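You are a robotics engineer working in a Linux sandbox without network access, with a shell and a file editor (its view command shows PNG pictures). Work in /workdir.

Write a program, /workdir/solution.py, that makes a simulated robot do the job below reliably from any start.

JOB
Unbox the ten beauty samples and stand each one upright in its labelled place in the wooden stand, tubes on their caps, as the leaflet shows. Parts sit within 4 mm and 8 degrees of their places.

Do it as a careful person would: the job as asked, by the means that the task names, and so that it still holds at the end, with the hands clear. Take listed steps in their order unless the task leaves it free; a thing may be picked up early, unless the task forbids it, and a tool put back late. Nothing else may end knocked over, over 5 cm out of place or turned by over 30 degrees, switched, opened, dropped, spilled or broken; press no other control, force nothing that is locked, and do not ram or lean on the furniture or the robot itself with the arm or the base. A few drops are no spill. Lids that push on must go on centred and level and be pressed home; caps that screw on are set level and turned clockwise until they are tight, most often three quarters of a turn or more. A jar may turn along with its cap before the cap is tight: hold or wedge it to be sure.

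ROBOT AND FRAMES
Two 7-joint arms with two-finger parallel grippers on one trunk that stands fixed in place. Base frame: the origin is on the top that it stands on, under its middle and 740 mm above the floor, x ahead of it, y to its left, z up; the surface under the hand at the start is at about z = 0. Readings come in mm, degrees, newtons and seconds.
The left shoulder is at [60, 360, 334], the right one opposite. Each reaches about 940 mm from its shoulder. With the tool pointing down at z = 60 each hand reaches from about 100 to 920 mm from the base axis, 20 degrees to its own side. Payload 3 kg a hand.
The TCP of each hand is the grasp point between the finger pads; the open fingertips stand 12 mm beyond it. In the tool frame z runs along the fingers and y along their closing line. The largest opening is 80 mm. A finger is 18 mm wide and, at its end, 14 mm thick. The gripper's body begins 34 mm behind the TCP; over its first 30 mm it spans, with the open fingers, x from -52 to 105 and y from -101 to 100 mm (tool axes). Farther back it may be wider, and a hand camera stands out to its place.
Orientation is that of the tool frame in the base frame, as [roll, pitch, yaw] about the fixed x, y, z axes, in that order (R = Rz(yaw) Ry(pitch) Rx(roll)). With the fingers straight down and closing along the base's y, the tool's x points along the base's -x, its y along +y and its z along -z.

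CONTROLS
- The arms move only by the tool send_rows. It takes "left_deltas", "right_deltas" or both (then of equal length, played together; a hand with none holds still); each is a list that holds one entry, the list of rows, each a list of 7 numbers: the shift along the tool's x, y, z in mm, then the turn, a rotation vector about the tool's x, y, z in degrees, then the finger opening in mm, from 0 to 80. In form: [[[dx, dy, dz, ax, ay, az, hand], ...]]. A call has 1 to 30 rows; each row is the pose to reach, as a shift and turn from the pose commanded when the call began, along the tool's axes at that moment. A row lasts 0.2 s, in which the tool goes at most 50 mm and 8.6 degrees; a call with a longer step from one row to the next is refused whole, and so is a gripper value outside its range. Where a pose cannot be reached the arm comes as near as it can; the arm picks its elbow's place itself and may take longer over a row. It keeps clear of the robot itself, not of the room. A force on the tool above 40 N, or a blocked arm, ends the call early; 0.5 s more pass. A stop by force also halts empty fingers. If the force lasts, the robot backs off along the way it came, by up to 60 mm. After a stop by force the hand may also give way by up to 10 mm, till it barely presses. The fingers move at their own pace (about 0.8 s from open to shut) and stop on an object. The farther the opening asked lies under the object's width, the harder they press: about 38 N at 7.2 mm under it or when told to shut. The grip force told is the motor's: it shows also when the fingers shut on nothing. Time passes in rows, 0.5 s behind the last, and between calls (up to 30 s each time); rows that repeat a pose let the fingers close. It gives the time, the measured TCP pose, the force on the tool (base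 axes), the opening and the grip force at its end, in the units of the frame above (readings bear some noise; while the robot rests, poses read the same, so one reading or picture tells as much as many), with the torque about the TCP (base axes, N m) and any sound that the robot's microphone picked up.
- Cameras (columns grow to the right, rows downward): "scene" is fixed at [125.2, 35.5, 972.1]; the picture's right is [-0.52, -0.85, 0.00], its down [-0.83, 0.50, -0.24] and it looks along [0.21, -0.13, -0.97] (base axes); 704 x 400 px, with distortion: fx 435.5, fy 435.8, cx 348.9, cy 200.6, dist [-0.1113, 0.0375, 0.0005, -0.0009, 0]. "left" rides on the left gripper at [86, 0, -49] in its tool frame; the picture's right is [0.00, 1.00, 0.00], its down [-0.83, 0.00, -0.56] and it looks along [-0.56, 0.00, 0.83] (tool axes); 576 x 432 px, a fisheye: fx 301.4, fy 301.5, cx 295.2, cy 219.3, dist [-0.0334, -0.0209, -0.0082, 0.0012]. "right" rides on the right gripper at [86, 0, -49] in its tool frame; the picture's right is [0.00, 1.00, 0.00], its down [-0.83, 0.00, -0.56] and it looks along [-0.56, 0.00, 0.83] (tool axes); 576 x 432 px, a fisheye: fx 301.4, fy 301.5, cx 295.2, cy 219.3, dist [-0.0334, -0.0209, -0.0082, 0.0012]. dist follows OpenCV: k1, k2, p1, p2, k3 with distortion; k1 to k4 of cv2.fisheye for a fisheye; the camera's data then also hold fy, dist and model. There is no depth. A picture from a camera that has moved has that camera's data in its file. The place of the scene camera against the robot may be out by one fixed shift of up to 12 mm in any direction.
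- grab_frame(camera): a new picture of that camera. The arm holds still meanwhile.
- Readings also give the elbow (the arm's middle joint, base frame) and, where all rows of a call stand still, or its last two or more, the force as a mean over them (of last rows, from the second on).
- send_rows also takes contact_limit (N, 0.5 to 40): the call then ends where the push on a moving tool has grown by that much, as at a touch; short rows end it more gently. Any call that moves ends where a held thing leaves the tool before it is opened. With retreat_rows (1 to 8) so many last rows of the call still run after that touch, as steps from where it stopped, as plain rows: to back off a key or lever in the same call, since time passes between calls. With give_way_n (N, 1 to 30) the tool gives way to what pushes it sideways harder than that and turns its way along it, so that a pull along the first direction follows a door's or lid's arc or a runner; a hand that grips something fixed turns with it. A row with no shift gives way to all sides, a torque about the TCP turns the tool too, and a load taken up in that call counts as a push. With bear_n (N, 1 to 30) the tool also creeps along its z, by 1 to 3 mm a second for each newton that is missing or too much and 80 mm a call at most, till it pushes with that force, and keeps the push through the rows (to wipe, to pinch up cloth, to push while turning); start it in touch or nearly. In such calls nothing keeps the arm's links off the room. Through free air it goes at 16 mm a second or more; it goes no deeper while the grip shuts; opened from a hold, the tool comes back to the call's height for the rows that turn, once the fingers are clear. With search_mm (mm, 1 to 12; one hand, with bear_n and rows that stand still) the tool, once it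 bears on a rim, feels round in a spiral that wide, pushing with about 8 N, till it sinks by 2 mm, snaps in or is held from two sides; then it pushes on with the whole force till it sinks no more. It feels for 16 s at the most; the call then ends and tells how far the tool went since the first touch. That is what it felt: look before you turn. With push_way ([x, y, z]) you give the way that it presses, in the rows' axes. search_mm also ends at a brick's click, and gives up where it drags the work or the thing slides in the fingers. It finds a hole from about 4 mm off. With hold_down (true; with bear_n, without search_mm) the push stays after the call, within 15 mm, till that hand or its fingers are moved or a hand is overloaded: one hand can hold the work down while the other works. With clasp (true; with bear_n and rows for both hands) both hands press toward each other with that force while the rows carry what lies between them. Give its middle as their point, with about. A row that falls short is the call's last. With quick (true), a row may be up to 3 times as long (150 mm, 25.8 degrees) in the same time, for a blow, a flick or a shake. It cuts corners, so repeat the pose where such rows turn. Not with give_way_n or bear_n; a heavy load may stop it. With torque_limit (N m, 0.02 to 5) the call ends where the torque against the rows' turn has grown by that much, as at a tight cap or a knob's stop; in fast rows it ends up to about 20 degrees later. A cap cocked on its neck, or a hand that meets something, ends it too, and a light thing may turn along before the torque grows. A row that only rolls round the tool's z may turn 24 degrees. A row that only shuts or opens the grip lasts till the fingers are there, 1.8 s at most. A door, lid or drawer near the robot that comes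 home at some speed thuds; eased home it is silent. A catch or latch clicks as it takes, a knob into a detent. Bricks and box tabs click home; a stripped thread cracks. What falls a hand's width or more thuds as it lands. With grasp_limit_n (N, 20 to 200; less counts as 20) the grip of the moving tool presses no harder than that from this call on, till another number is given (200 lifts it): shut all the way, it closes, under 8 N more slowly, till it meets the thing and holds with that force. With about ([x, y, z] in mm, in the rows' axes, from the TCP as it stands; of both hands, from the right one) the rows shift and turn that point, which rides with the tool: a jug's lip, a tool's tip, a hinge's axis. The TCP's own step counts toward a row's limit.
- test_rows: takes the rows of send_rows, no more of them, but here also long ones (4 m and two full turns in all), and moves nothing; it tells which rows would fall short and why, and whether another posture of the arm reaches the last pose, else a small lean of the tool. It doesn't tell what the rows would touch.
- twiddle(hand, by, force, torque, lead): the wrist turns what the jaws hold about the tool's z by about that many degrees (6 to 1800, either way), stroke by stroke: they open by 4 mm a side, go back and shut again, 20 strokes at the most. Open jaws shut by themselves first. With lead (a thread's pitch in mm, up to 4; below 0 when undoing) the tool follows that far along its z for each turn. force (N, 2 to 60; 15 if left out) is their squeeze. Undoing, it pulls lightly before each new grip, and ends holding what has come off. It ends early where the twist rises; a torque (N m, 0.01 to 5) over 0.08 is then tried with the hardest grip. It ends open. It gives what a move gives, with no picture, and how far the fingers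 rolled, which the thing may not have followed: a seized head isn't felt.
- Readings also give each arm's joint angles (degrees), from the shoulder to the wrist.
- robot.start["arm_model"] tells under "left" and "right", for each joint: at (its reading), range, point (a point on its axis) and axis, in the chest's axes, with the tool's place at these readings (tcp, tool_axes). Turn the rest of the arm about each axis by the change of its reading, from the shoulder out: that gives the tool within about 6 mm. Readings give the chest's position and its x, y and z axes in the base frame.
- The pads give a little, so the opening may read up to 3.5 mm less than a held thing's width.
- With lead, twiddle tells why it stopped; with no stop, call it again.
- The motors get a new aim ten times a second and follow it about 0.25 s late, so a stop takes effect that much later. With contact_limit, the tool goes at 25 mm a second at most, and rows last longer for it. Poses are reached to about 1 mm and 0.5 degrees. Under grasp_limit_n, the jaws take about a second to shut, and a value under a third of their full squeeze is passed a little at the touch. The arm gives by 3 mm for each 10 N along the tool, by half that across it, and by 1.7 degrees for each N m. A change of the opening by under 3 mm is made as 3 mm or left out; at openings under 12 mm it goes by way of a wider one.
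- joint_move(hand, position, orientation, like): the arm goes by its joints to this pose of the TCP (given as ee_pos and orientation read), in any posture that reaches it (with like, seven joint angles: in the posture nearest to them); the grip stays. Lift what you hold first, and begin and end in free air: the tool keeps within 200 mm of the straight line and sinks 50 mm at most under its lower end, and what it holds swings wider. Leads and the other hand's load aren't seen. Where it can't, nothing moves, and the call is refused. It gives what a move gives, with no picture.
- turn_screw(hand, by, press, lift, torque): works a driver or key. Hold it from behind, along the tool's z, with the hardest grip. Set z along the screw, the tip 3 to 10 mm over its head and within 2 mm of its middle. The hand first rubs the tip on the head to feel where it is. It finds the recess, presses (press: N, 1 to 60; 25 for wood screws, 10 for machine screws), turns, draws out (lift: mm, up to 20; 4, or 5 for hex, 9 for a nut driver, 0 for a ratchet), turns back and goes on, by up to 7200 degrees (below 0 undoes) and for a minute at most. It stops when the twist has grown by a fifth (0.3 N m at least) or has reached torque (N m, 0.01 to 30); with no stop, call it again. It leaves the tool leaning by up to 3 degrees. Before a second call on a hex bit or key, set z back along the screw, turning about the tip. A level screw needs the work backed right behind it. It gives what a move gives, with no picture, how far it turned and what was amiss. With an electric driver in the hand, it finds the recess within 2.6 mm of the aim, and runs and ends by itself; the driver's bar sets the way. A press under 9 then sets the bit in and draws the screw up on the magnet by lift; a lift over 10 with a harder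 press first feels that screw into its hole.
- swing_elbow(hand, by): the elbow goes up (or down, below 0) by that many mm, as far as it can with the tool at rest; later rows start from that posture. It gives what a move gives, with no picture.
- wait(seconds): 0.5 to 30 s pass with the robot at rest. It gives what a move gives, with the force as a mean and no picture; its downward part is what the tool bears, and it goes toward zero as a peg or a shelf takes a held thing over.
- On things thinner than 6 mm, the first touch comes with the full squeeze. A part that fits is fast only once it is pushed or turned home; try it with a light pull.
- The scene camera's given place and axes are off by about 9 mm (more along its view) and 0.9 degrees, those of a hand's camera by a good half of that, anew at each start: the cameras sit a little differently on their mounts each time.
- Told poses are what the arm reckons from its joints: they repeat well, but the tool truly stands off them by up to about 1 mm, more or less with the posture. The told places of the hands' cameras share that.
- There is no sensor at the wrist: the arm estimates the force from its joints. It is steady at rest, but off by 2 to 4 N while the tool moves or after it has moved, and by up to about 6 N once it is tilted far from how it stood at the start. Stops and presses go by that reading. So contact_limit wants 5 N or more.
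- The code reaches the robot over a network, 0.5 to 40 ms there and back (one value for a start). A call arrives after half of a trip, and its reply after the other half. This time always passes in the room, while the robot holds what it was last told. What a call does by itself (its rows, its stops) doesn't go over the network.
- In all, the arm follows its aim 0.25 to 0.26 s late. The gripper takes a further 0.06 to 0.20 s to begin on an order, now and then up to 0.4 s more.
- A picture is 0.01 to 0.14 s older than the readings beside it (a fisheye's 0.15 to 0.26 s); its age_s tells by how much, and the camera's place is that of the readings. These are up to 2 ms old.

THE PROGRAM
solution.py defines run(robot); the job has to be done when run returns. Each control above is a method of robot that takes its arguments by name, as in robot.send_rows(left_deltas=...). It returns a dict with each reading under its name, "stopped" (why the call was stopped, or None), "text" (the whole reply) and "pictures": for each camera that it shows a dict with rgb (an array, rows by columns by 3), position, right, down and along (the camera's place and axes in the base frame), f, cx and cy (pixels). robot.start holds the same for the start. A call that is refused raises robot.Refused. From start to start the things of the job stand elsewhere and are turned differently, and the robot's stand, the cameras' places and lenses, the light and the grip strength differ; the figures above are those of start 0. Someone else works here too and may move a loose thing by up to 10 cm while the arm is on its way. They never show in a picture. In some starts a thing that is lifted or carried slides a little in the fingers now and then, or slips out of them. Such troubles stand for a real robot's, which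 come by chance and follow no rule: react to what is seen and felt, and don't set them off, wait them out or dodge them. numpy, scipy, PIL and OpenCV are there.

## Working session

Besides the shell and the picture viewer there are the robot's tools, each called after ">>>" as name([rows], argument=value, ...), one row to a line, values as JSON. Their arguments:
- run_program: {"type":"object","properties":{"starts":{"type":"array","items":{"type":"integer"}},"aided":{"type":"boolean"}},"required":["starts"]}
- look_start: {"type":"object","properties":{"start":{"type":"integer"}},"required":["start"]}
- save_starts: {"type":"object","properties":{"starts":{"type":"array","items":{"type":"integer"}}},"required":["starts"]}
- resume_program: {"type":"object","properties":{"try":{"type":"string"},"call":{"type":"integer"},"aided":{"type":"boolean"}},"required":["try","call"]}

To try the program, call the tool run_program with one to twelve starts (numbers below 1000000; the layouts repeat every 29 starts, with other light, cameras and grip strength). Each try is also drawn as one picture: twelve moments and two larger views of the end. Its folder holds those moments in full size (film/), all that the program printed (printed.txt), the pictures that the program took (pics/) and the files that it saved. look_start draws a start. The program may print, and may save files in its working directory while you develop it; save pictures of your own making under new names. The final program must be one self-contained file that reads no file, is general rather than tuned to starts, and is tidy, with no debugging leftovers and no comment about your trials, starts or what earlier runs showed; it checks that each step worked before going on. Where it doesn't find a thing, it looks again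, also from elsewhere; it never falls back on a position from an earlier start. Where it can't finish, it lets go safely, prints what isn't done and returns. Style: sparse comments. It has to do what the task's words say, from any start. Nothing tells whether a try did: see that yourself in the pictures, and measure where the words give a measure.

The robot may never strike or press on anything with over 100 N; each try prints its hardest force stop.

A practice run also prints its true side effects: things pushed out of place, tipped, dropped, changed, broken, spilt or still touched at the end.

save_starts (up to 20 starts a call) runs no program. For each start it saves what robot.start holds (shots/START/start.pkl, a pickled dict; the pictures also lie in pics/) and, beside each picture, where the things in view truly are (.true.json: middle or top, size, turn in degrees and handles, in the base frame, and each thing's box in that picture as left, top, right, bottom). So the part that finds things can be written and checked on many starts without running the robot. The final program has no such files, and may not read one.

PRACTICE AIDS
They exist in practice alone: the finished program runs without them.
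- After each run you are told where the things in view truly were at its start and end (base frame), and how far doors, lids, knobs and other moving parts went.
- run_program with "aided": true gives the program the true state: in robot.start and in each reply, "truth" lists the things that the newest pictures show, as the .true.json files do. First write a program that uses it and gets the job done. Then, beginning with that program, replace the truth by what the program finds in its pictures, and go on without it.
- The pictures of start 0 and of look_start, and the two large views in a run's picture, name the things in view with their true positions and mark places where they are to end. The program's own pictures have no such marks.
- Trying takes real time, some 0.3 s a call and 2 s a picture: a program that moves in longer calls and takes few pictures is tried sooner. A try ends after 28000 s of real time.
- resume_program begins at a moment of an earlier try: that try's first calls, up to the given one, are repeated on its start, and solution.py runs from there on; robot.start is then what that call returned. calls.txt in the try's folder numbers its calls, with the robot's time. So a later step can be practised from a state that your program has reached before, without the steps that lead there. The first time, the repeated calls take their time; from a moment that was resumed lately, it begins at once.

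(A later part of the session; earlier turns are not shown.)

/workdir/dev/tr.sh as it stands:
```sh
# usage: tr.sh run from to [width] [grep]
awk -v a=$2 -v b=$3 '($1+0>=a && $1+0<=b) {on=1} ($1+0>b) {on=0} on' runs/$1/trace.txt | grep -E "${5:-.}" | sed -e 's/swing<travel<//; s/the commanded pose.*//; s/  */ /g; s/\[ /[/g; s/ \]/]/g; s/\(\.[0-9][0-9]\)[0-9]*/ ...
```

```bash
cd /workdir; grep -n -E "^!!!|REFUSED|== " runs/014_start31/trace.txt | cut -c1-170 | head -150
```

```text
68:  == plan_take large sachet -> r[90  0 88  0  0] 0.0s
96:  == plan_put right -> r[89.8 -0.5 90.1  0.  -0.4] drop 0 0.0s
111:!!! the large sachet has slid in the fingers
113:  == plan_put right -> r[ 90.5  58.5  99.9  34.4 -21. ] drop 0 0.0s
127:!!! the large sachet has slid in the fingers
129:  == plan_put right -> r[ 90.1  55.7 110.4  34.6 -23.5] drop 0 0.0s
150:  == lower right -> 0.111629661618 1.3s
157:  == plan_take small sachet -> r[90  0 70  0  0] 0.0s
180:  == plan_put right -> r[270.9  17.   76.5   3.1 -10.1] drop 0 0.0s
193:  == lower right -> 8.860461666476 1.0s
209:  == lower right -> 6.239800918057 1.2s
234:  == plan_take small sachet -> r[90  0 70  0  0] 0.0s
242:!!! the small sachet has been moved
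262:  == plan_take small sachet -> r[90  0 70  0  0] 0.0s
285:  == plan_put right -> r[89.6  1.8 63.2 -0.1  2.6] drop 0 0.0s
307:  == lower right -> 11.66036173746 1.2s
314:!!! the small sachet has slid in the fingers
316:  == plan_put right -> None 0.0s
317:  == plan_meeting right -> None 0.1s
318:  == plan_rest right -> r[89.3 -0.5 56.4  0.   4.4] drop 0 1.2s
325:  == lower right -> 5.654487590109 1.3s
346:  == plan_take small sachet -> r[ 90 -10  70   0   0] 0.1s
361:  == plan_put right -> r[89.8 -9.4 70.7  0.1  0.9] drop 0 0.0s
390:  == lower right -> 22.31627990040 0.6s
406:  == lower right -> 20.29952658322 0.8s
422:  == lower right -> 2.992961843063 1.6s
429:  == plan_take shampoo can -> l[280   0  92   0   0] 0.6s
446:  == plan_put left -> l[279.8   0.2  91.   -0.    1.3] drop 0 0.0s
459:  == lower left -> -0.51685473232 1.4s
466:  == plan_take mask tube -> r[  0 -90  11   4   0] 2.1s
494:  == plan_put right -> None 0.0s
495:  == plan_meeting right -> [90  0 76  0  0] 0.5s
520:  == plan_put left -> l[90.1  0.9 75.3  0.   0.1] drop 4 0.0s
535:  == lower left -> 0.401729602706 1.1s
560:  == plan_take hand cream -> l[  0 -90  11   4   0] 1.7s
575:  == plan_put left -> None 0.0s
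576:  == plan_meeting left -> [ 0  0 68  0  0] 0.7s
593:  == plan_put right -> r[358.    0.3  69.5  -0.    0.6] drop 0 0.0s
608:  == lower right -> 0.986272955007 1.2s
615:  == plan_take nail polish -> l[30  0 62  0  0] 0.2s
633:  == plan_put left -> l[29.9 -1.  61.8  0.   0.1] drop 0 0.0s
646:  == lower left -> 1.172463945342 1.3s
653:  == plan_take scent vial -> l[335   0  56   0   0] 0.2s
668:  == plan_put left -> l[334.8   0.3  56.8   0.    0.5] drop 0 0.0s
682:  == lower left -> 1.286462241436 1.5s
689:  == plan_take lipstick -> l[ 0  0 68  0  0] 0.1s
704:  == plan_put left -> l[359.6   1.9  67.7   0.    0. ] drop 4 0.0s
718:  == lower left -> -0.28883760739 1.4s
725:  == plan_take lip balm -> l[220  24  42   0   0] 4.7s
740:  == plan_put left -> l[220.   25.1  41.8  -0.1   0.2] drop 8 0.1s
742:  REFUSED swing<travel<arrange<trying<put left [ 74.  40.  -0.  78. -24.  74. -58.] it found no way there; nothing moved
744:  REFUSED swing<swing<travel<arrange<trying<put left [ 74.  40.  -0.  78. -24.  74. -58.] it found no way there; nothing moved
746:  REFUSED swing<swing<swing<travel<arrange<trying<put left [ 74.  40.  -0.  78. -24.  74. -58.] it found no way there; nothing moved
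748:  REFUSED swing<swing<swing<swing<travel<arrange<trying<put left [ 74.  40.  -0.  78. -24.  74. -58.] it found no way there; nothing moved
769:  == lower left -> -0.16214526123 1.1s
776:  == plan_take serum carton -> r[  0 -90  26   6   0] 1.7s
794:  == plan_put right -> None 0.0s
795:  == plan_meeting right -> [ 0  0 62  0  0] 0.9s
812:  == plan_put left -> l[359.8  -0.4  60.4   0.    1.6] drop 0 0.0s
826:  == lower left -> -0.02405050663 1.9s
990:!!! the large sachet is nowhere to be seen
1071:!!! no way to take the large sachet
1072:!!! no way to take the large sachet
1073:!!! no way to take the large sachet
1074:!!! no way to take the large sachet
1075:!!! no way to take the large sachet
1076:!!! no way to take the large sachet
1077:!!! no way to take the large sachet
1078:!!! no way to take the large sachet
1079:!!! no way to take the large sachet
1080:!!! no way to take the large sachet
1081:!!! no way to take the large sachet
1082:!!! no way to take the large sachet
1083:!!! no way to take the large sachet
1084:!!! no way to take the large sachet
1106:!!! no way to take the large sachet
1107:!!! no way to take the large sachet
1108:!!! no way to take the large sachet
1109:!!! no way to take the large sachet
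1110:!!! no way to take the large sachet
1111:!!! no way to take the large sachet
1112:!!! no way to take the large sachet
1113:!!! no way to take the large sachet
1114:!!! no way to take the large sachet
1115:!!! no way to take the large sachet
1116:!!! no way to take the large sachet
1117:!!! no way to take the large sachet
1118:!!! no way to take the large sachet
1119:!!! no way to take the large sachet
1120:!!! no way to take the large sachet
1121:!!! no way to take the large sachet
1144:!!! Not in their places: large sachet, hand cream.
1145:!!! real 491 cpu 126 pics 146 t 826.5 refused 4
```

```bash
cd /workdir; sed -n 68,156p runs/014_start31/trace.txt | sed -e 's/swing<travel<//; s/the commanded pose.*//; s/  */ /g; s/\[ /[/g; s/ \]/]/g; s/\(\.[0-9][0-9]\)[0-9]*/\1/g; s/set_fingers/sf/' | cut -c1-190
```

```text
 == plan_take large sachet -> r[90 0 88 0 0] 0.0s
45 t70.5 join l arrange<trying<take p[450.7 408.4 288.] q[-12 -21 4 147 2 59 -22] F[-1.3, -1.5, -0.9] op80.0 
46 t72.6 join l arrange<trying<take p[312.2 720.3 365.2] q[-57 -20 2 135 1 65 -46] F[0.9, -0.4, -0.9] op80.0 
47 t74.5 join r arrange<trying<take p[376.3 33.6 340.2] q[4 -10 41 126 21 64 -36] F[-0.1, -0.7, 1.6] op80.0 
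48 t76.4 join r arrange<trying<take p[445.6 210.6 252.7] q[44 30 14 89 -7 62 -30] F[-0.7, -0.7, 2.6] op80.0 
49 t77.7 send r sf<snap<take p[445.7 210.3 253.3] q[44 30 14 89 -7 62 -30] F[-0.8, 0.0, 2.6] op15.3 
50 PIC 12 r snap<take
51 t79.6 send r go<take p[446.1 210.7 162.7] q[45 36 13 93 -9 52 -29] F[0.7, -0.6, 0.5] op15.3 
52 t80.3 send r sf<snap<sight<take p[446.1 210.7 162.9] q[45 36 13 93 -9 52 -29] F[0.3, -0.7, 0.7] op15.3 
53 PIC 13 r snap<sight<take
 fit review<sight<take large sachet v1 e0.64 c0.51 s0.08 n269 [0.9 -2.2 0.6 -0.4 -0.7 -0.1] at[446. 208.6 55.2] err[0. -1.4 1.2] tilt0/0
 fit sight<take large sachet v1 e0.64 c0.51 s0.09 n276 [0.7 -2. 0.8 -0.2 -0.6 0.2] at[445.8 208.7 55.4] err[-0.2 -1.3 1.4] tilt0/0
 fit sight<take large sachet v1 e0.62 c0.63 s0.09 n280 [0.2 1.7 0.8 -0. 0. 0.2] at[445.3 212.4 55.3] err[-0.7 2.4 1.3] tilt1/0
54 t81.8 send r go<take p[445.8 212.9 132.9] q[45 39 13 93 -10 50 -28] F[-0.1, -0.1, 1.4] op15.3 
55 t84.2 send r go<close_on<take p[445.9 212.6 93.7] q[46 43 12 92 -11 46 -28] F[-0.1, -0.4, 0.9] op15.3 
56 t85.1 send r sf<close_on<take p[445.8 212.6 93.7] q[46 43 12 92 -11 46 -28] F[-0.2, -0.3, 1.2] op5.5 
57 t87.4 send r rise<take p[445.4 212.3 253.2] q[44 30 15 89 -8 62 -30] F[0.5, 0.3, -0.4] op5.5 
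58 t88.1 send r sf<snap<take p[445.4 212.4 252.9] q[44 30 15 89 -8 62 -30] F[0.6, 0.3, -0.2] op5.5 
59 PIC 14 r snap<take
 fit measure_hold<take large sachet v1 e0.75 c0.84 s0.25 n283 [0.4 0.7 2.1 0.6 0.5 -0.2] at[444.7 211.5 212.8] err[-0.3 1.5 -0.2] tilt1/0
 fit measure_hold<take large sachet v1 e0.76 c0.82 s0.25 n280 [-0.6 0.8 3.6 0.8 2.5 -0.2] at[444.7 211.2 211.4] err[-0.3 1.2 -1.6] tilt3/0
 fit measure_hold<take large sachet v1 e0.71 c0.90 s0.24 n285 [-1. 1. 4. 0.7 18.2 -1.5] at[444.3 211.2 210.9] err[-0.7 1.2 -2.1] tilt3/0
 fit measure_hold<take large sachet v1 e0.77 c0.82 s0.24 n279 [-1.2 0.8 4. 0.8 -12. -0.3] at[444.7 211.6 211.] err[-0.3 1.6 -2.] tilt3/0
 fit measure_hold<take large sachet v1 e0.75 c0.83 s0.25 n283 [0.6 0.7 2.4 0.7 30.3 -0.] at[444.7 211.5 212.5] err[-0.3 1.5 -0.5] tilt0/0
 fit measure_hold<take large sachet v1 e0.76 c0.84 s0.24 n286 [-1.7 0.9 5. 0.8 -26.6 -0.5] at[444.7 211.8 210.] err[-0.3 1.8 -3.] tilt3/0
 fit measure_hold<take large sachet v1 e0.70 c0.74 s0.22 n271 [18.7 0.4 10.5 0.6 16.8 -0.8] at[444.5 214.4 210.6] err[-0.5 4.4 -2.4] tilt33/0
 fit measure_hold<take large sachet v1 e0.66 c0.76 s0.25 n298 [-16. 0.9 2.3 -0.5 -24.5 -1.6] at[444.5 211.9 216.3] err[-0.5 1.9 3.3] tilt26/0
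 fit measure_hold<take large sachet v1 e0.76 c0.84 s0.24 n279 [-0.1 0. 0.1 -0. -0.1 -0.] at[444.6 212. 209.9] err[-0.4 2. -3.1] tilt3/0
 == plan_put right -> r[89.8 -0.5 90.1 0. -0.4] drop 0 0.0s
60 t91.3 join r arrange<trying<put p[405.2 -121. 255.2] q[25 -15 10 147 6 50 -60] F[-1.1, 0.1, 1.3] op5.5 
61 t92.1 send r sf<snap<align<put p[405.4 -120.5 255.1] q[25 -15 10 147 6 50 -60] F[-1.0, 0.1, 1.2] op5.5 
62 PIC 15 r snap<align<put
 fit review<align<put mask tube v1 e0.68 c0.58 s0.01 n60 [-0.3 0.2 0. -0. 0.1 -1.5] at[293.3 215.9 34.1] err[-1.7 0.9 1.1] tilt98/99
 fit measure_stand<align<put stand v1 e0.99 c0.91 s0.00 n455 [0.4 -1.4 -0.8 0. -0.1 -0.1] at[355.6 -220.6 22.2] err[-0.4 -0.6 -0.8] tilt0/0
 fit measure_hold<align<put large sachet v1 e0.70 c0.68 s0.12 n283 [-0. 0.1 1.4 0.3 0.4 -0.1] at[403.5 -121.1 213.6] err[-0.5 1.9 -1.4] tilt2/2
 fit measure_hold<align<put large sachet v1 e0.70 c0.67 s0.13 n287 [0.4 0. 1.3 0.2 1. -0.1] at[403.5 -122. 213.8] err[-0.5 1. -1.2] tilt2/2
 fit measure_hold<align<put large sachet v1 e0.68 c0.71 s0.12 n287 [3.7 -0.3 1. -1. 2.1 -0.3] at[403. -115.6 214.9] err[-1. 7.4 -0.1] tilt13/2
 fit measure_hold<align<put large sachet v1 e0.70 c0.67 s0.12 n282 [-0.4 0.2 2. 0.3 -13.4 -0.2] at[403.4 -121.6 213.] err[-0.6 1.4 -2.] tilt2/2
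 fit measure_hold<align<put large sachet v1 e0.67 c0.55 s0.18 n257 [5.4 -0.2 -2.8 -1.9 -8.6 -0.9] at[402.6 -101.1 226.4] err[-1.4 21.9 11.4] tilt39/2
 fit measure_hold<align<put large sachet v1 e0.68 c0.63 s0.12 n283 [-4.6 0.3 1.2 0.6 -23.5 -0.1] at[403.5 -120.8 214.2] err[-0.5 2.2 -0.8] tilt7/2
 fit measure_hold<align<put large sachet v1 e0.69 c0.74 s0.06 n277 [13.9 0.7 34.3 0.6 -5.4 1.2] at[402.9 -101.2 197.7] err[-1.1 21.8 -17.3] tilt55/2
 fit measure_hold<align<put large sachet v1 e0.71 c0.62 s0.16 n277 [-10.9 0.6 3.5 -0.1 -31.6 -1.1] at[403.2 -122.6 213.8] err[-0.8 0.4 -1.2] tilt18/2
 fit measure_hold<align<put large sachet v1 e0.72 c0.78 s0.06 n273 [0.9 -0.2 4.1 -0.3 -3.6 0.1] at[402.8 -98.4 194.9] err[-1.2 24.6 -20.1] tilt59/2
!!! the large sachet has slid in the fingers
63 t94.8 send r rise p[404.9 -120.7 282.5] q[25 -18 9 145 6 54 -60] F[0.3, 0.0, 0.6] op5.5 
 == plan_put right -> r[90.5 58.5 99.9 34.4 -21.] drop 0 0.0s
64 t96.8 join r arrange<trying<put p[406.1 -81.9 264.5] q[49 16 5 113 -31 103 -30] F[1.4, -0.3, 0.8] op5.2 
65 t97.6 send r sf<snap<align<put p[406.2 -82.1 264.7] q[49 16 5 113 -31 103 -30] F[1.4, -0.3, 0.9] op5.2 
66 PIC 16 r snap<align<put
 fit measure_stand<align<put stand v1 e0.98 c0.89 s0.00 n657 [-0.4 0.4 0.2 -0. 0.1 -0.] at[355.2 -220.2 23.2] err[-0.8 -0.2 0.2] tilt0/0
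 fit measure_hold<align<put large sachet v1 e0.75 c0.92 s0.10 n280 [0.2 -0.1 4.3 0.4 -0.6 -0.3] at[404.8 -125.6 212.2] err[-1.2 -8.6 -31.8] tilt1/55
 fit measure_hold<align<put large sachet v1 e0.83 c0.93 s0.08 n265 [-6.6 0.1 6.4 0.6 2.8 0.1] at[404.7 -126.7 207.8] err[-1.3 -9.7 -36.2] tilt3/55
 fit measure_hold<align<put large sachet v1 e0.78 c0.76 s0.10 n263 [6.9 1.1 -1.7 0.8 9.1 -3.7] at[402.1 -119.2 217.8] err[-3.9 -2.2 -26.2] tilt7/55
 fit measure_hold<align<put large sachet v1 e0.76 c0.93 s0.13 n268 [-5.2 0.2 7.8 0.5 -15.8 -0.2] at[404.4 -125.6 205.7] err[-1.6 -8.6 -38.3] tilt1/55
 fit measure_hold<align<put large sachet v1 e0.78 c0.97 s0.09 n291 [10.9 1.2 11.5 2.8 17.7 -2.6] at[403.5 -126.2 210.7] err[-2.5 -9.2 -33.3] tilt13/55
 fit measure_hold<align<put large sachet v1 e0.80 c0.92 s0.08 n270 [-3.4 -0.2 4.1 0.3 -26.4 0.3] at[404.8 -127. 212.3] err[-1.2 -10. -31.7] tilt3/55
 fit measure_hold<align<put large sachet v1 e0.72 c0.93 s0.10 n297 [13.1 0.9 8.4 1.5 25.3 -0.6] at[403.5 -111.8 209.3] err[-2.5 5.2 -34.7] tilt25/55
 fit measure_hold<align<put large sachet v1 e0.81 c0.78 s0.10 n280 [-9.8 0.5 -3.7 -0.5 -24.3 -2.1] at[404.9 -131.7 230.7] err[-1.1 -14.7 -13.3] tilt26/55
 fit measure_hold<align<put large sachet v1 e0.83 c0.92 s0.08 n265 [-1.3 -0. 0.8 -0.1 0. 0.1] at[404.6 -126.8 206.4] err[-1.4 -9.8 -37.6] tilt3/55
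!!! the large sachet has slid in the fingers
67 t99.7 send r rise p[406. -82.1 275.5] q[49 15 5 113 -31 104 -30] F[1.2, -0.9, -0.4] op5.2 
 == plan_put right -> r[90.1 55.7 110.4 34.6 -23.5] drop 0 0.0s
68 t100.6 join r arrange<trying<put p[406.3 -79.8 275.6] q[44 14 10 113 -31 102 -30] F[1.6, -0.1, 0.4] op5.2 
69 t101.3 send r sf<snap<align<put p[406.3 -80. 275.4] q[44 14 10 113 -31 102 -30] F[1.4, 0.1, 0.5] op5.2 
70 PIC 17 r snap<align<put
 fit measure_stand<align<put stand v1 e0.99 c0.87 s0.00 n681 [0. 0.1 0.1 -0. 0. 0.1] at[355.1 -220.1 23.1] err[-0.9 -0.1 0.1] tilt0/0
 fit measure_hold<align<put large sachet v1 e0.82 c0.92 s0.09 n275 [-1. 0. -0.2 0.2 0.7 -0.] at[404.6 -121.7 214.7] err[-1.4 -7.7 -38.3] tilt1/52
71 t103.2 send r go<put p[408.2 -80.7 170.8] q[43 24 9 115 -31 92 -26] F[1.4, -2.0, 0.7] op5.2 
72 t104.0 send r sf<snap<align<put p[408.1 -80.6 171.] q[43 24 9 115 -31 92 -26] F[1.3, -1.8, 1.0] op5.2 
73 PIC 18 r snap<align<put
 fit measure_stand<align<put stand v1 e0.99 c0.85 s0.00 n731 [0.2 -0.1 0.3 -0. -0. 0.] at[355.3 -220.2 23.3] err[-0.7 -0.2 0.3] tilt0/0
 fit measure_hold<align<put large sachet v1 e0.76 c0.87 s0.13 n257 [-0.2 0.3 -0.2 0.5 0.7 0.3] at[404.2 -122.1 110.5] err[-1.8 -8.1 -37.5] tilt2/51
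 fit measure_hold<align<put large sachet v1 e0.73 c0.94 s0.21 n259 [-1.5 1.4 -3.1 0.4 -8. -0.7] at[402.1 -109.4 105.6] err[-3.9 4.6 -42.4] tilt8/51
 fit measure_hold<align<put large sachet v1 e0.65 c0.88 s0.19 n271 [1.1 0.3 1.1 -0.6 0.9 -2.] at[400.6 -107.2 102.5] err[-5.4 6.8 -45.5] tilt15/51
 fit measure_hold<align<put large sachet v1 e0.75 c0.90 s0.11 n272 [-2.9 0.4 1.9 0.2 -15.8 -0.2] at[403.2 -120.8 106.1] err[-2.8 -6.8 -41.9] tilt3/51
 fit measure_hold<align<put large sachet v1 e0.67 c0.90 s0.19 n288 [7.2 1.1 2. 0.3 10.3 -1.] at[401.5 -104.5 104.7] err[-4.5 9.5 -43.3] tilt20/51
 fit measure_hold<align<put large sachet v1 e0.72 c0.85 s0.19 n326 [-4.4 0.3 2.2 0.4 -17.2 -0.7] at[404.4 -133.6 115.9] err[-1.6 -19.6 -32.1] tilt13/51
 fit measure_hold<align<put large sachet v1 e0.64 c0.64 s0.16 n279 [4.1 0.4 4.6 -0.2 17.7 -2.] at[399.9 -88.9 98.6] err[-6.1 25.1 -49.4] tilt32/51
 fit measure_hold<align<put large sachet v1 e0.72 c0.79 s0.13 n273 [-17.5 0.9 1.6 0.6 -16. -1.6] at[405.8 -140.1 128.3] err[-0.2 -26.1 -19.7] tilt34/51
 fit measure_hold<align<put large sachet v1 e0.76 c0.91 s0.13 n274 [-0.3 -0. 0.5 -0.1 -0.4 -0.1] at[403. -120.5 105.3] err[-3. -6.5 -42.7] tilt3/51
74 t106.2 send r go<put p[408.3 -80.4 161.2] q[42 25 9 115 -30 91 -26] F[1.4, -1.7, 0.4] op5.2 
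75 t109.1 send r lower<put p[408.6 -81. 136.7] q[42 28 9 115 -31 89 -25] F[0.1, 0.1, 1.2] op5.2 
 == lower right -> 0.11 1.3s
76 t110.0 send r sf<release<put p[408.6 -81. 136.7] q[42 28 9 115 -31 89 -25] F[0.1, 0.0, 1.0] op14.3 
77 t111.7 send r rise<release<put p[408.7 -80.6 187.6] q[42 22 10 115 -30 94 -28] F[1.2, 0.3, 1.0] op14.3 
78 t112.4 send r sf<snap<put p[408.6 -80.8 187.2] q[42 22 10 115 -30 94 -28] F[1.3, 0.3, 0.8] op14.3 
79 PIC 19 r snap<put
 fit measure_stand<put stand v1 e0.97 c0.82 s0.00 n763 [0. 0. 0.4 -0. -0. 0.] at[355.3 -220.1 23.4] err[-0.7 -0.1 0.4] tilt0/0
 fit inspect<put large sachet v1 e0.77 c0.68 s0.31 n287 [1.3 -1.5 -1.1 -0.8 3. -0.] at[404.7 -122.9 75.1] err[-0.3 -24.9 -4.9] tilt6/68
```

```bash
cd /workdir; sed -n 429,860p runs/014_start31/trace.txt | grep -E "fit |CONTACT|!!!" | sed -e 's/swing<travel<//; s/the commanded pose.*//; s/  */ /g; s/\[ /[/g; s/ \]/]/g; s/\(\.[0-9][0-9]\)[0-9]*/\1/g; s/set_fingers/sf/; s/at\[[^]]*\]//; s/measure_/m_/g' | cut -c1-150
```

```text
 fit sight<take shampoo can v1 e0.92 c0.84 s0.20 n191 [1. -0.8 -2.1 -0.4 -0.2 0.4]  err[0.2 0. -1.6] tilt0/0
 fit m_hold<take shampoo can v1 e0.82 c0.84 s0.15 n211 [-1.3 0.5 -1. 0.5 -0.2 -0.2]  err[-0.1 -1. -1.4] tilt1/0
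 fit m_stand<align<put stand v1 e0.97 c0.88 s0.01 n449 [0.1 1.1 -0.5 -0. 0. -0.1]  err[-0.2 0.6 -0.5] tilt0/0
 fit m_hold<align<put shampoo can v1 e0.87 c0.80 s0.16 n209 [0. 0.1 -0.1 -0.1 0.1 0.1]  err[-0.1 -0.9 -1.] tilt0/0
 fit m_stand<align<put stand v1 e0.96 c0.86 s0.01 n403 [-0.2 -0.3 0.1 -0. -0.1 0.1]  err[-0.4 0.3 0.1] tilt0/0
 fit m_hold<align<put shampoo can v1 e0.84 c0.73 s0.21 n211 [-0.7 -0.1 0.7 -0.2 -0.3 -0.]  err[0.3 -1.8 -1.7] tilt0/0
 fit m_stand<put stand v1 e0.97 c0.84 s0.01 n411 [-0.2 0.3 -0.2 -0. -0. 0.]  err[-0.6 -0.3 -0.2] tilt0/0
 fit inspect<put shampoo can v1 e0.75 c0.39 s0.32 n191 [-0.2 -0.3 -2.6 -0.7 0.1 -0.5]  err[-0.2 -1.2 -2.5] tilt1/0
 fit sight<take mask tube v1 e0.97 c0.65 s0.00 n237 [1.6 -0.4 -0.9 0.7 0.1 0.2]  err[0.2 0.3 0.1] tilt98/99
 fit m_hold<take mask tube v1 e0.76 c0.44 s0.05 n184 [-0.3 0.4 -1.5 -0.4 1.4 0.]  err[0.6 0.1 1.1] tilt99/99
 fit m_hold<take mask tube v1 e0.76 c0.44 s0.05 n184 [-0.3 0.4 -1.5 -0.5 1.4 0.]  err[0.6 0.1 1.1] tilt99/99
 fit m_hold<take mask tube v1 e0.76 c0.44 s0.05 n184 [-0.3 0.4 -1.5 -0.4 16.4 -0.1]  err[0.6 0.1 1.1] tilt99/99
 fit m_hold<take mask tube v1 e0.59 c0.59 s0.12 n271 [3.6 0.2 -4.9 -0.2 -0.1 -0.6]  err[-6.1 0.2 -3.1] tilt113/99
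 fit m_hold<take mask tube v1 e0.70 c0.34 s0.06 n132 [-1.3 0.6 -0.1 -0.3 22.9 1.3]  err[2.4 -0.5 5.] tilt91/99
 fit m_hold<take mask tube v1 e0.75 c0.54 s0.30 n130 [-6.5 -0.5 6.3 1. -5.9 1.9]  err[-0.9 -2.5 -20.3] tilt122/99
 fit m_hold<take mask tube v1 e0.77 c0.40 s0.03 n101 [-1.4 0.6 0.6 -0.3 37.2 2.]  err[2.7 -0.9 7.9] tilt85/99
 fit m_hold<take mask tube v1 e0.71 c0.56 s0.07 n252 [6.1 0.3 -2.7 -0.5 -7.6 -1.7]  err[-20.8 0.6 -17.6] tilt140/99
 fit m_hold<take mask tube v1 e0.71 c0.55 s0.07 n244 [-0. -0. 0. 0. -0. -0.]  err[-20.7 0.6 -17.6] tilt140/99
 fit m_hold<hand_over mask tube v1 e0.83 c0.66 s0.25 n195 [2.6 0.8 0.1 -0.8 0.1 1.]  err[-0.2 -2. -1.6] tilt50/50
 fit m_hold<hand_over mask tube v1 e0.72 c0.50 s0.36 n190 [-0. 0.3 -0.7 0.4 -0.9 0.1]  err[-0.5 -1.3 -1.3] tilt50/50
 fit m_hold<hand_over mask tube v1 e0.76 c0.53 s0.37 n186 [2.5 0.6 -3.4 0.3 -1.7 -0.3]  err[1.7 0.6 0.7] tilt50/50
 fit m_hold<hand_over mask tube v1 e0.76 c0.54 s0.37 n183 [2.5 0.6 -3.3 0.3 13.2 -0.3]  err[1.7 0.5 0.6] tilt50/50
 fit m_hold<hand_over mask tube v1 e0.70 c0.49 s0.35 n192 [-1.5 1.1 0.8 1. -15.3 -1.5]  err[-1.7 -2.7 -1.9] tilt49/50
 fit m_hold<hand_over mask tube v1 e0.76 c0.53 s0.37 n186 [2.7 0.6 -3.4 0.4 28.1 -0.1]  err[1.8 0.6 0.7] tilt50/50
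 fit m_hold<hand_over mask tube v1 e0.76 c0.52 s0.37 n186 [2.2 0.6 -3.3 0.2 -31.5 -0.3]  err[1.5 0.5 0.7] tilt50/50
 fit m_hold<hand_over mask tube v1 e0.49 c0.46 s0.27 n244 [4. -0.1 -1.1 -1.3 8. -3.9]  err[-14.8 3.7 5.4] tilt66/50
 fit m_hold<hand_over mask tube v1 e0.57 c0.56 s0.38 n190 [-10. 0.3 -1. 0.3 -36.2 0.8]  err[-3.1 -0.6 -0.3] tilt51/50
 fit m_hold<hand_over mask tube v1 e0.76 c0.53 s0.37 n184 [0.1 0. -0.2 0. 0. 0.1]  err[1.8 0.6 0.8] tilt50/50
 fit m_stand<align<put stand v1 e0.99 c0.86 s0.00 n591 [-0.5 -0.5 -0.2 -0.1 -0. -0.2]  err[-1.1 -0.9 -0.2] tilt0/0
 fit m_hold<align<put mask tube v1 e0.87 c0.72 s0.14 n182 [1.4 0.4 -2.4 -0. 0.1 -0.3]  err[-0.9 -1.6 1.2] tilt0/2
 fit m_stand<align<put stand v1 e0.97 c0.88 s0.01 n427 [-0.2 0.2 0.3 -0.1 -0. 0.]  err[-1.2 -0.7 0.3] tilt0/0
 fit m_hold<align<put mask tube v1 e0.88 c0.65 s0.02 n181 [-0.3 0. -0. 0. 0.2 0.4]  err[-0.9 -0.9 1.3] tilt0/2
 fit m_stand<put stand v1 e0.95 c0.88 s0.01 n528 [-0.2 0.1 0.3 -0. 0. -0.]  err[-1.4 0.3 0.3] tilt0/0
 fit inspect<put mask tube v1 e0.66 c0.24 s0.00 n164 [-0.1 -2.2 -0.6 1.9 0.1 0.7]  err[-0.9 -2.5 -0.6] tilt2/0
 fit identify<find mask tube v2 e0.29 c0.00 s0.00 n32 [-0.1 -1.7 -0.5 0.2 0.4 -1.2]  err[-108.3 552. -40.8] tilt99/0
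 fit identify<find mask tube v2 e0.90 c0.62 s0.00 n343 [0.5 0.8 0.4 0.2 0.3 1.8]  err[-0.2 0.5 0.4] tilt0/0
 fit identify<find mask tube v2 e0.90 c0.62 s0.00 n342 [0.7 0.8 0.5 0.2 0.3 1.9]  err[-0.2 0.5 0.3] tilt0/0
 fit identify<find mask tube v2 e0.54 c0.54 s0.18 n328 [-0.5 -0. 0.6 1.1 -1. 0.7]  err[-1.4 -0.4 0.5] tilt1/0
 fit identify<find mask tube v2 e0.66 c0.57 s0.11 n358 [0.3 -1.5 -0. 4.8 0.5 -22.3]  err[-0.6 -1.8 -0.2] tilt5/0
 fit identify<find mask tube v2 e0.89 c0.63 s0.00 n337 [0.7 0.9 0.6 0.2 0.2 46.6]  err[-0.2 0.5 0.4] tilt0/0
 fit search<identify<find mask tube v2 e0.57 c0.48 s0.13 n358 [-2.4 -0.2 -7.1 3.4 -11.3 3.1]  err[-4.4 -2.2 11.9] tilt12/0
 fit search<identify<find mask tube v2 e0.62 c0.53 s0.15 n343 [1.4 4.9 -20. -5.1 -0.5 -4.5]  err[-0.6 2.9 -1.] tilt5/0
 fit search<identify<find mask tube v2 e0.60 c0.37 s0.20 n161 [0.5 -0.5 -5.4 -20.8 12.8 -18.6]  err[53.5 37.5 -58.7] tilt68/0
 fit search<identify<find mask tube v2 e0.58 c0.57 s0.36 n217 [5. -0.1 -12. -18.2 12.9 -4.2]  err[58. 37.9 -65.3] tilt110/0
 fit search<identify<find mask tube v2 e0.44 c0.49 s0.36 n476 [-3.2 1.1 11. 16.9 -12.8 11.4]  err[-5.2 -0.9 3.7] tilt104/0
 fit search<identify<find mask tube v2 e0.47 c0.53 s0.34 n407 [1.4 -2.2 7.5 -18.4 11.9 -6.6]  err[14.4 0.8 0.2] tilt111/0
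 fit sight<take hand cream v1 e0.99 c0.83 s0.00 n238 [1.2 0.1 -1.1 0.2 -0.1 -0.1]  err[0.3 0.6 0.] tilt99/99
 fit m_hold<take hand cream v1 e0.89 c0.50 s0.10 n145 [-0.6 0.6 -1. -0.3 0.1 0.5]  err[0.8 0.2 0.1] tilt99/99
 fit m_hold<hand_over hand cream v1 e0.93 c0.87 s0.08 n202 [-2.3 0.1 -0.5 0.2 0.9 -0.1]  err[0.4 -1.8 2.4] tilt51/50
 fit m_hold<hand_over hand cream v1 e0.94 c0.80 s0.08 n194 [-0.6 0.7 1.5 0.2 -0.3 -2.]  err[1. -0.5 1.4] tilt50/50
 fit m_stand<align<put stand v1 e0.98 c0.88 s0.02 n669 [0.7 -0.5 -0.3 -0.1 -0. 0.1]  err[-0.7 -0.2 -0.3] tilt0/0
 fit m_hold<align<put hand cream v1 e0.92 c0.76 s0.04 n194 [-0.4 -0.2 0.1 -0.1 -0. -1.6]  err[0.5 0.6 0.6] tilt0/0
 fit m_stand<align<put stand v1 e0.97 c0.85 s0.01 n545 [0.2 0.2 0.4 -0. 0. 0.]  err[-0.5 -0. 0.4] tilt0/0
 fit m_hold<align<put hand cream v1 e0.95 c0.74 s0.03 n195 [0.2 -0. -0. -0.1 0. -0.8]  err[0.3 -0.2 0.7] tilt0/0
311 t441.8 send r lower<put p[324.9 -96.3 78.4] q[31 6 13 160 -5 14 52] F[1.6, 0.1, 1.3] op29.6 stopped in row 12 (right hand): CONTACT; 
 fit m_stand<put stand v1 e0.97 c0.90 s0.04 n666 [-0.1 -0. -0.1 -0. -0. -0.]  err[-0.6 -0. -0.1] tilt0/0
 fit inspect<put hand cream v1 e1.00 c0.83 s0.01 n167 [-0.5 0.4 0.7 -0.1 0.4 1.6]  err[-1.2 -0.1 0.6] tilt0/0
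 fit sight<take nail polish v1 e0.88 c0.60 s0.39 n169 [0.3 -0.2 -0.2 0.7 -0.7 1.5]  err[-0.5 0.4 0.6] tilt1/0
 fit m_hold<take nail polish v1 e0.91 c0.83 s0.13 n227 [-0.1 0.4 -0.2 0. 1. -0.1]  err[-1.2 0.6 0.9] tilt0/0
 fit m_stand<align<put stand v1 e0.97 c0.81 s0.03 n620 [-0.3 0.6 -0.7 -0. 0. -0.]  err[-0.9 0.6 -0.7] tilt0/0
 fit m_hold<align<put nail polish v1 e0.92 c0.85 s0.15 n228 [-0. 0.1 0. 0.1 0. 0.4]  err[-1. 0.3 0.8] tilt0/0
 fit m_stand<align<put stand v1 e0.90 c0.79 s0.03 n386 [0. -0.1 0. -0. 0.1 -0.1]  err[-0.9 0.4 0.] tilt0/0
 fit m_hold<align<put nail polish v1 e0.95 c0.85 s0.18 n227 [0.3 0.2 -0.3 0.2 -0.2 -0.]  err[-1.4 -0.2 0.5] tilt0/0
 fit m_stand<put stand v1 e0.94 c0.82 s0.04 n572 [-0. -0.4 -0.5 0. 0. 0.1]  err[-1. 0.1 -0.5] tilt0/0
 fit inspect<put nail polish v1 e0.91 c0.67 s0.14 n155 [1.3 -0.2 -0.7 0.5 -1.1 -1.2]  err[-0.6 0.3 -0.6] tilt1/0
 fit sight<take scent vial v1 e0.82 c0.72 s0.03 n160 [0.6 0.2 -0.2 -0.4 -0.9 -0.2]  err[-0.6 0.9 1.3] tilt1/0
 fit m_hold<take scent vial v1 e0.90 c0.78 s0.04 n220 [-0.5 0.6 0.8 0.3 -0.3 -0.2]  err[0.7 0.2 0.3] tilt1/0
 fit m_stand<align<put stand v1 e0.96 c0.83 s0.03 n640 [0.4 0.9 -0.5 0. 0. -0.1]  err[-0.6 1. -0.5] tilt0/0
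 fit m_hold<align<put scent vial v1 e0.90 c0.82 s0.17 n220 [0.4 0.1 -0.2 0. -0.1 1.]  err[0.1 0.2 1.4] tilt0/1
 fit review<align<put box v1 e0.54 c0.50 s0.04 n58 [-0.1 1.4 0.1 -0. 0. -0.2]  err[-1.3 2. 1.] tilt0/0
 fit m_stand<align<put stand v1 e0.94 c0.81 s0.06 n519 [0.5 -0.5 0.3 0. 0. 0.]  err[-0.1 0.5 0.3] tilt0/0
 fit m_hold<align<put scent vial v1 e0.90 c0.76 s0.16 n219 [0.1 0.1 -0. 0. -0. 0.5]  err[0.1 0. 0.8] tilt0/1
362 t508.0 send l lower<put p[326. -196.6 65.7] q[55 35 10 111 -9 35 47] F[-0.9, -1.5, 0.8] op15.8 stopped in row 12 (left hand): CONTACT; 
 fit m_stand<put stand v1 e0.96 c0.78 s0.03 n620 [-0.3 0.2 -0.3 0. 0. -0.]  err[-0.4 0.7 -0.3] tilt0/0
 fit inspect<put scent vial v1 e0.88 c0.76 s0.47 n135 [-0.7 0.1 0.4 -0.1 0.7 -0.6]  err[-0.9 0.6 0.7] tilt1/0
 fit sight<take lipstick v1 e0.89 c0.65 s0.00 n188 [0.3 -0. -0.5 0.2 0.6 0.3]  err[-0.8 0.7 -0.1] tilt1/0
 fit m_hold<take lipstick v1 e0.95 c0.86 s0.02 n244 [0. 0.7 -0.3 0.5 -1.9 -0.4]  err[-0.1 0.2 -0.3] tilt1/0
 fit m_stand<align<put stand v1 e0.96 c0.88 s0.03 n608 [-0.6 0.2 -0.6 -0. 0. -0.]  err[-1. 0.9 -0.6] tilt0/0
 fit m_hold<align<put lipstick v1 e0.95 c0.65 s0.25 n243 [-0.1 0. -0. 0.1 0.3 0.1]  err[-0.1 0.8 0.] tilt1/1
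 fit review<align<put box v1 e0.65 c0.77 s0.01 n78 [-0.7 -0.7 -0.4 0. -0. 0.2]  err[-1.9 -0.1 0.4] tilt0/0
 fit m_stand<align<put stand v1 e0.93 c0.80 s0.02 n529 [0.4 -0. 0.3 0. 0. 0.1]  err[-0.7 0.9 0.3] tilt0/0
 fit m_hold<align<put lipstick v1 e0.94 c0.68 s0.26 n244 [0.5 0. -0.1 -0. -0.6 -0.4]  err[0.4 0.3 0.5] tilt1/1
 fit m_stand<put stand v1 e0.93 c0.83 s0.03 n606 [-0. 0.1 -0.2 0. 0. -0.1]  err[-0.7 1. -0.2] tilt0/0
 fit inspect<put lipstick v1 e0.95 c0.49 s0.13 n161 [0.8 -0.4 -0.9 0. -0.7 0.1]  err[0.2 0.3 -0.5] tilt1/0
 fit sight<take lip balm v1 e1.00 c0.92 s0.00 n101 [0.6 -1.3 -2. 1. -1.8 -0.3]  err[-0.7 -0.7 -1.7] tilt1/0
 fit m_hold<take lip balm v1 e0.89 c0.76 s0.00 n187 [-0.1 0.3 -0.3 -0.6 -1.1 -0.3]  err[-0.9 -1.8 -1.1] tilt1/0
 fit m_stand<align<put stand v1 e0.90 c0.82 s0.01 n606 [0.5 -1. -0.3 -0.1 -0.1 -0.]  err[-0.2 -0.1 -0.3] tilt0/0
 fit m_hold<align<put lip balm v1 e0.84 c0.46 s0.00 n184 [-0.2 0.2 0.2 0. -0.2 0.8]  err[-1.5 -1.6 -1.4] tilt0/0
 fit m_stand<align<put stand v1 e0.75 c0.65 s0.00 n337 [-0.1 0.4 -0. -0.1 -0. -0.1]  err[-0.3 0.3 -0.] tilt0/0
 fit m_hold<align<put lip balm v1 e0.78 c0.47 s0.00 n182 [0.2 0.1 -0.2 0.1 0.3 0.]  err[-0.8 -1.2 -0.6] tilt0/0
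 fit m_hold<align<put lip balm v1 e0.78 c0.47 s0.00 n182 [0.2 0.1 -0.2 0.1 0.3 0.]  err[-0.8 -1.2 -0.6] tilt0/0
 fit m_hold<align<put lip balm v1 e0.78 c0.47 s0.00 n182 [0.2 0.1 -0.2 0.1 15.2 0.1]  err[-0.8 -1.2 -0.6] tilt0/0
 fit m_hold<align<put lip balm v1 e0.68 c0.57 s0.01 n189 [-8.5 -0. 0.3 0. -4.3 -0.1]  err[-3.5 -3.5 -4.4] tilt11/0
 fit m_hold<align<put lip balm v1 e0.66 c0.67 s0.05 n106 [2.5 0.3 3.1 -0.2 12.9 0.2]  err[-3.2 -3.6 -1.5] tilt17/0
 fit m_hold<align<put lip balm v1 e0.70 c0.66 s0.03 n188 [-11. 0.1 0.2 0.4 -15.7 0.5]  err[-4.2 -4. -5.1] tilt14/0
 fit m_hold<align<put lip balm v1 e0.66 c0.51 s0.05 n106 [5.7 0.5 6.8 -0.1 -5.2 -0.2]  err[-8.7 -8.8 5.7] tilt55/0
 fit m_hold<align<put lip balm v1 e0.68 c0.62 s0.04 n192 [-12.8 -0.1 0.1 -0. -32.8 0.2]  err[-4.6 -4.3 -5.5] tilt17/0
 fit m_hold<align<put lip balm v1 e0.71 c0.65 s0.03 n186 [0.1 -0. 0. 0.1 -0.2 -0.2]  err[-4.1 -4. -5.1] tilt14/0
 fit m_stand<put stand v1 e0.87 c0.83 s0.02 n593 [0.3 0. -0.2 -0.1 -0. 0.1]  err[0. 0.2 -0.2] tilt0/0
 fit inspect<put lip balm v1 e0.92 c0.50 s0.00 n83 [0.5 1.8 -1.5 0.6 -1.3 1.6]  err[0.1 0.7 -1.4] tilt1/0
 fit sight<take serum carton v1 e1.00 c0.75 s0.02 n222 [0.4 -0.6 -0.6 -0. -0.1 0.1]  err[-0. 0. 0.6] tilt90/90
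 fit m_hold<take serum carton v1 e1.00 c0.65 s0.26 n220 [-1.7 0.5 -0. 0.4 -0.3 0.1]  err[0.7 0.1 0.4] tilt90/90
 fit m_hold<hand_over serum carton v1 e0.95 c0.90 s0.48 n208 [2.1 0.8 1.6 -0.5 0.8 0.1]  err[-1.1 -0.3 -1.7] tilt51/51
 fit m_hold<hand_over serum carton v1 e0.94 c0.82 s0.59 n184 [-1.6 0.7 -1.6 -0.2 0.4 -0.2]  err[-0.5 1.7 -1.9] tilt51/51
 fit m_stand<align<put stand v1 e0.96 c0.83 s0.04 n547 [-1. 1.6 -0.6 0.1 -0. -0.]  err[-1. 1.8 -0.6] tilt0/0
 fit m_hold<align<put serum carton v1 e0.93 c0.78 s0.61 n197 [0.2 -0.1 0.1 0.1 0.3 -0.4]  err[2.2 1.2 -0.8] tilt0/1
 fit m_stand<align<put stand v1 e0.89 c0.81 s0.06 n336 [-0.1 -0.5 0.4 -0. 0. 0.1]  err[-1.1 1.4 0.4] tilt0/0
 fit m_hold<align<put serum carton v1 e0.98 c0.79 s0.40 n204 [0.2 0. 0.2 0.2 0.9 0.2]  err[1.9 0.3 -0.4] tilt1/1
 fit m_stand<put stand v1 e0.96 c0.78 s0.02 n520 [-0.5 0.1 0.1 0.1 0. -0.3]  err[-1.6 0.4 0.1] tilt0/0
 fit inspect<put serum carton v1 e0.95 c0.54 s0.05 n161 [0.4 -0. -1.5 -0.1 -0.8 -0.4]  err[0.6 0.6 -1.5] tilt1/0
 fit m_stand<check_all stand v1 e0.94 c0.82 s0.02 n524 [0.4 -0.4 -0.6 0. 0. -0.]  err[-1.2 0. -0.6] tilt0/0
 fit inspect<check_all large sachet v3 e0.42 c0.69 s0.40 n404 [-1.3 0.6 0.4 -0.6 1.8 -3.2]  err[-2.8 -22.1 -4.4] tilt4/68
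 fit inspect<check_all small sachet v3 e0.95 c0.85 s0.21 n378 [-3. 0. 0.3 -0.2 -2.4 0.1]  err[-0.1 1. -0.1] tilt0/0
 fit inspect<check_all shampoo can v3 e0.89 c0.67 s0.45 n565 [-0.2 1.2 -1.2 0. 0.7 -0.3]  err[-0. 0.4 -1.6] tilt1/0
 fit inspect<check_all mask tube v3 e0.95 c0.80 s0.00 n418 [-0.2 -1. -0.6 0.1 0.3 2.5]  err[-0.4 0.1 -1.2] tilt1/0
 fit inspect<check_all hand cream v3 e0.92 c0.74 s0.18 n419 [-1.1 -0.4 0.3 -1.4 1.8 -0.6]  err[-0.9 0.2 -0.2] tilt2/0
 fit inspect<check_all nail polish v3 e0.93 c0.67 s0.13 n385 [0.7 -0.9 -0.2 0.4 -0. -0.7]  err[-0.3 0.8 -0.2] tilt0/0
 fit inspect<check_all scent vial v3 e0.94 c0.77 s0.47 n334 [-0.3 -0.2 -0.1 -0. 0.4 1.6]  err[-0.2 0.7 -0.1] tilt0/0
 fit inspect<check_all lipstick v3 e0.94 c0.64 s0.09 n407 [0.9 -0.3 -0.4 0.2 -0.9 -0.4]  err[-0.3 0.5 -0.4] tilt1/0
 fit inspect<check_all lip balm v3 e0.96 c0.67 s0.00 n194 [0.6 0.4 -1.2 0.5 1.7 1.]  err[-1.2 0.2 -1.6] tilt2/0
 fit inspect<check_all serum carton v3 e0.80 c0.66 s0.47 n336 [-0.6 -0.2 -0.6 0.1 -0.2 -0.2]  err[-0.1 0.1 -1.2] tilt0/0
```

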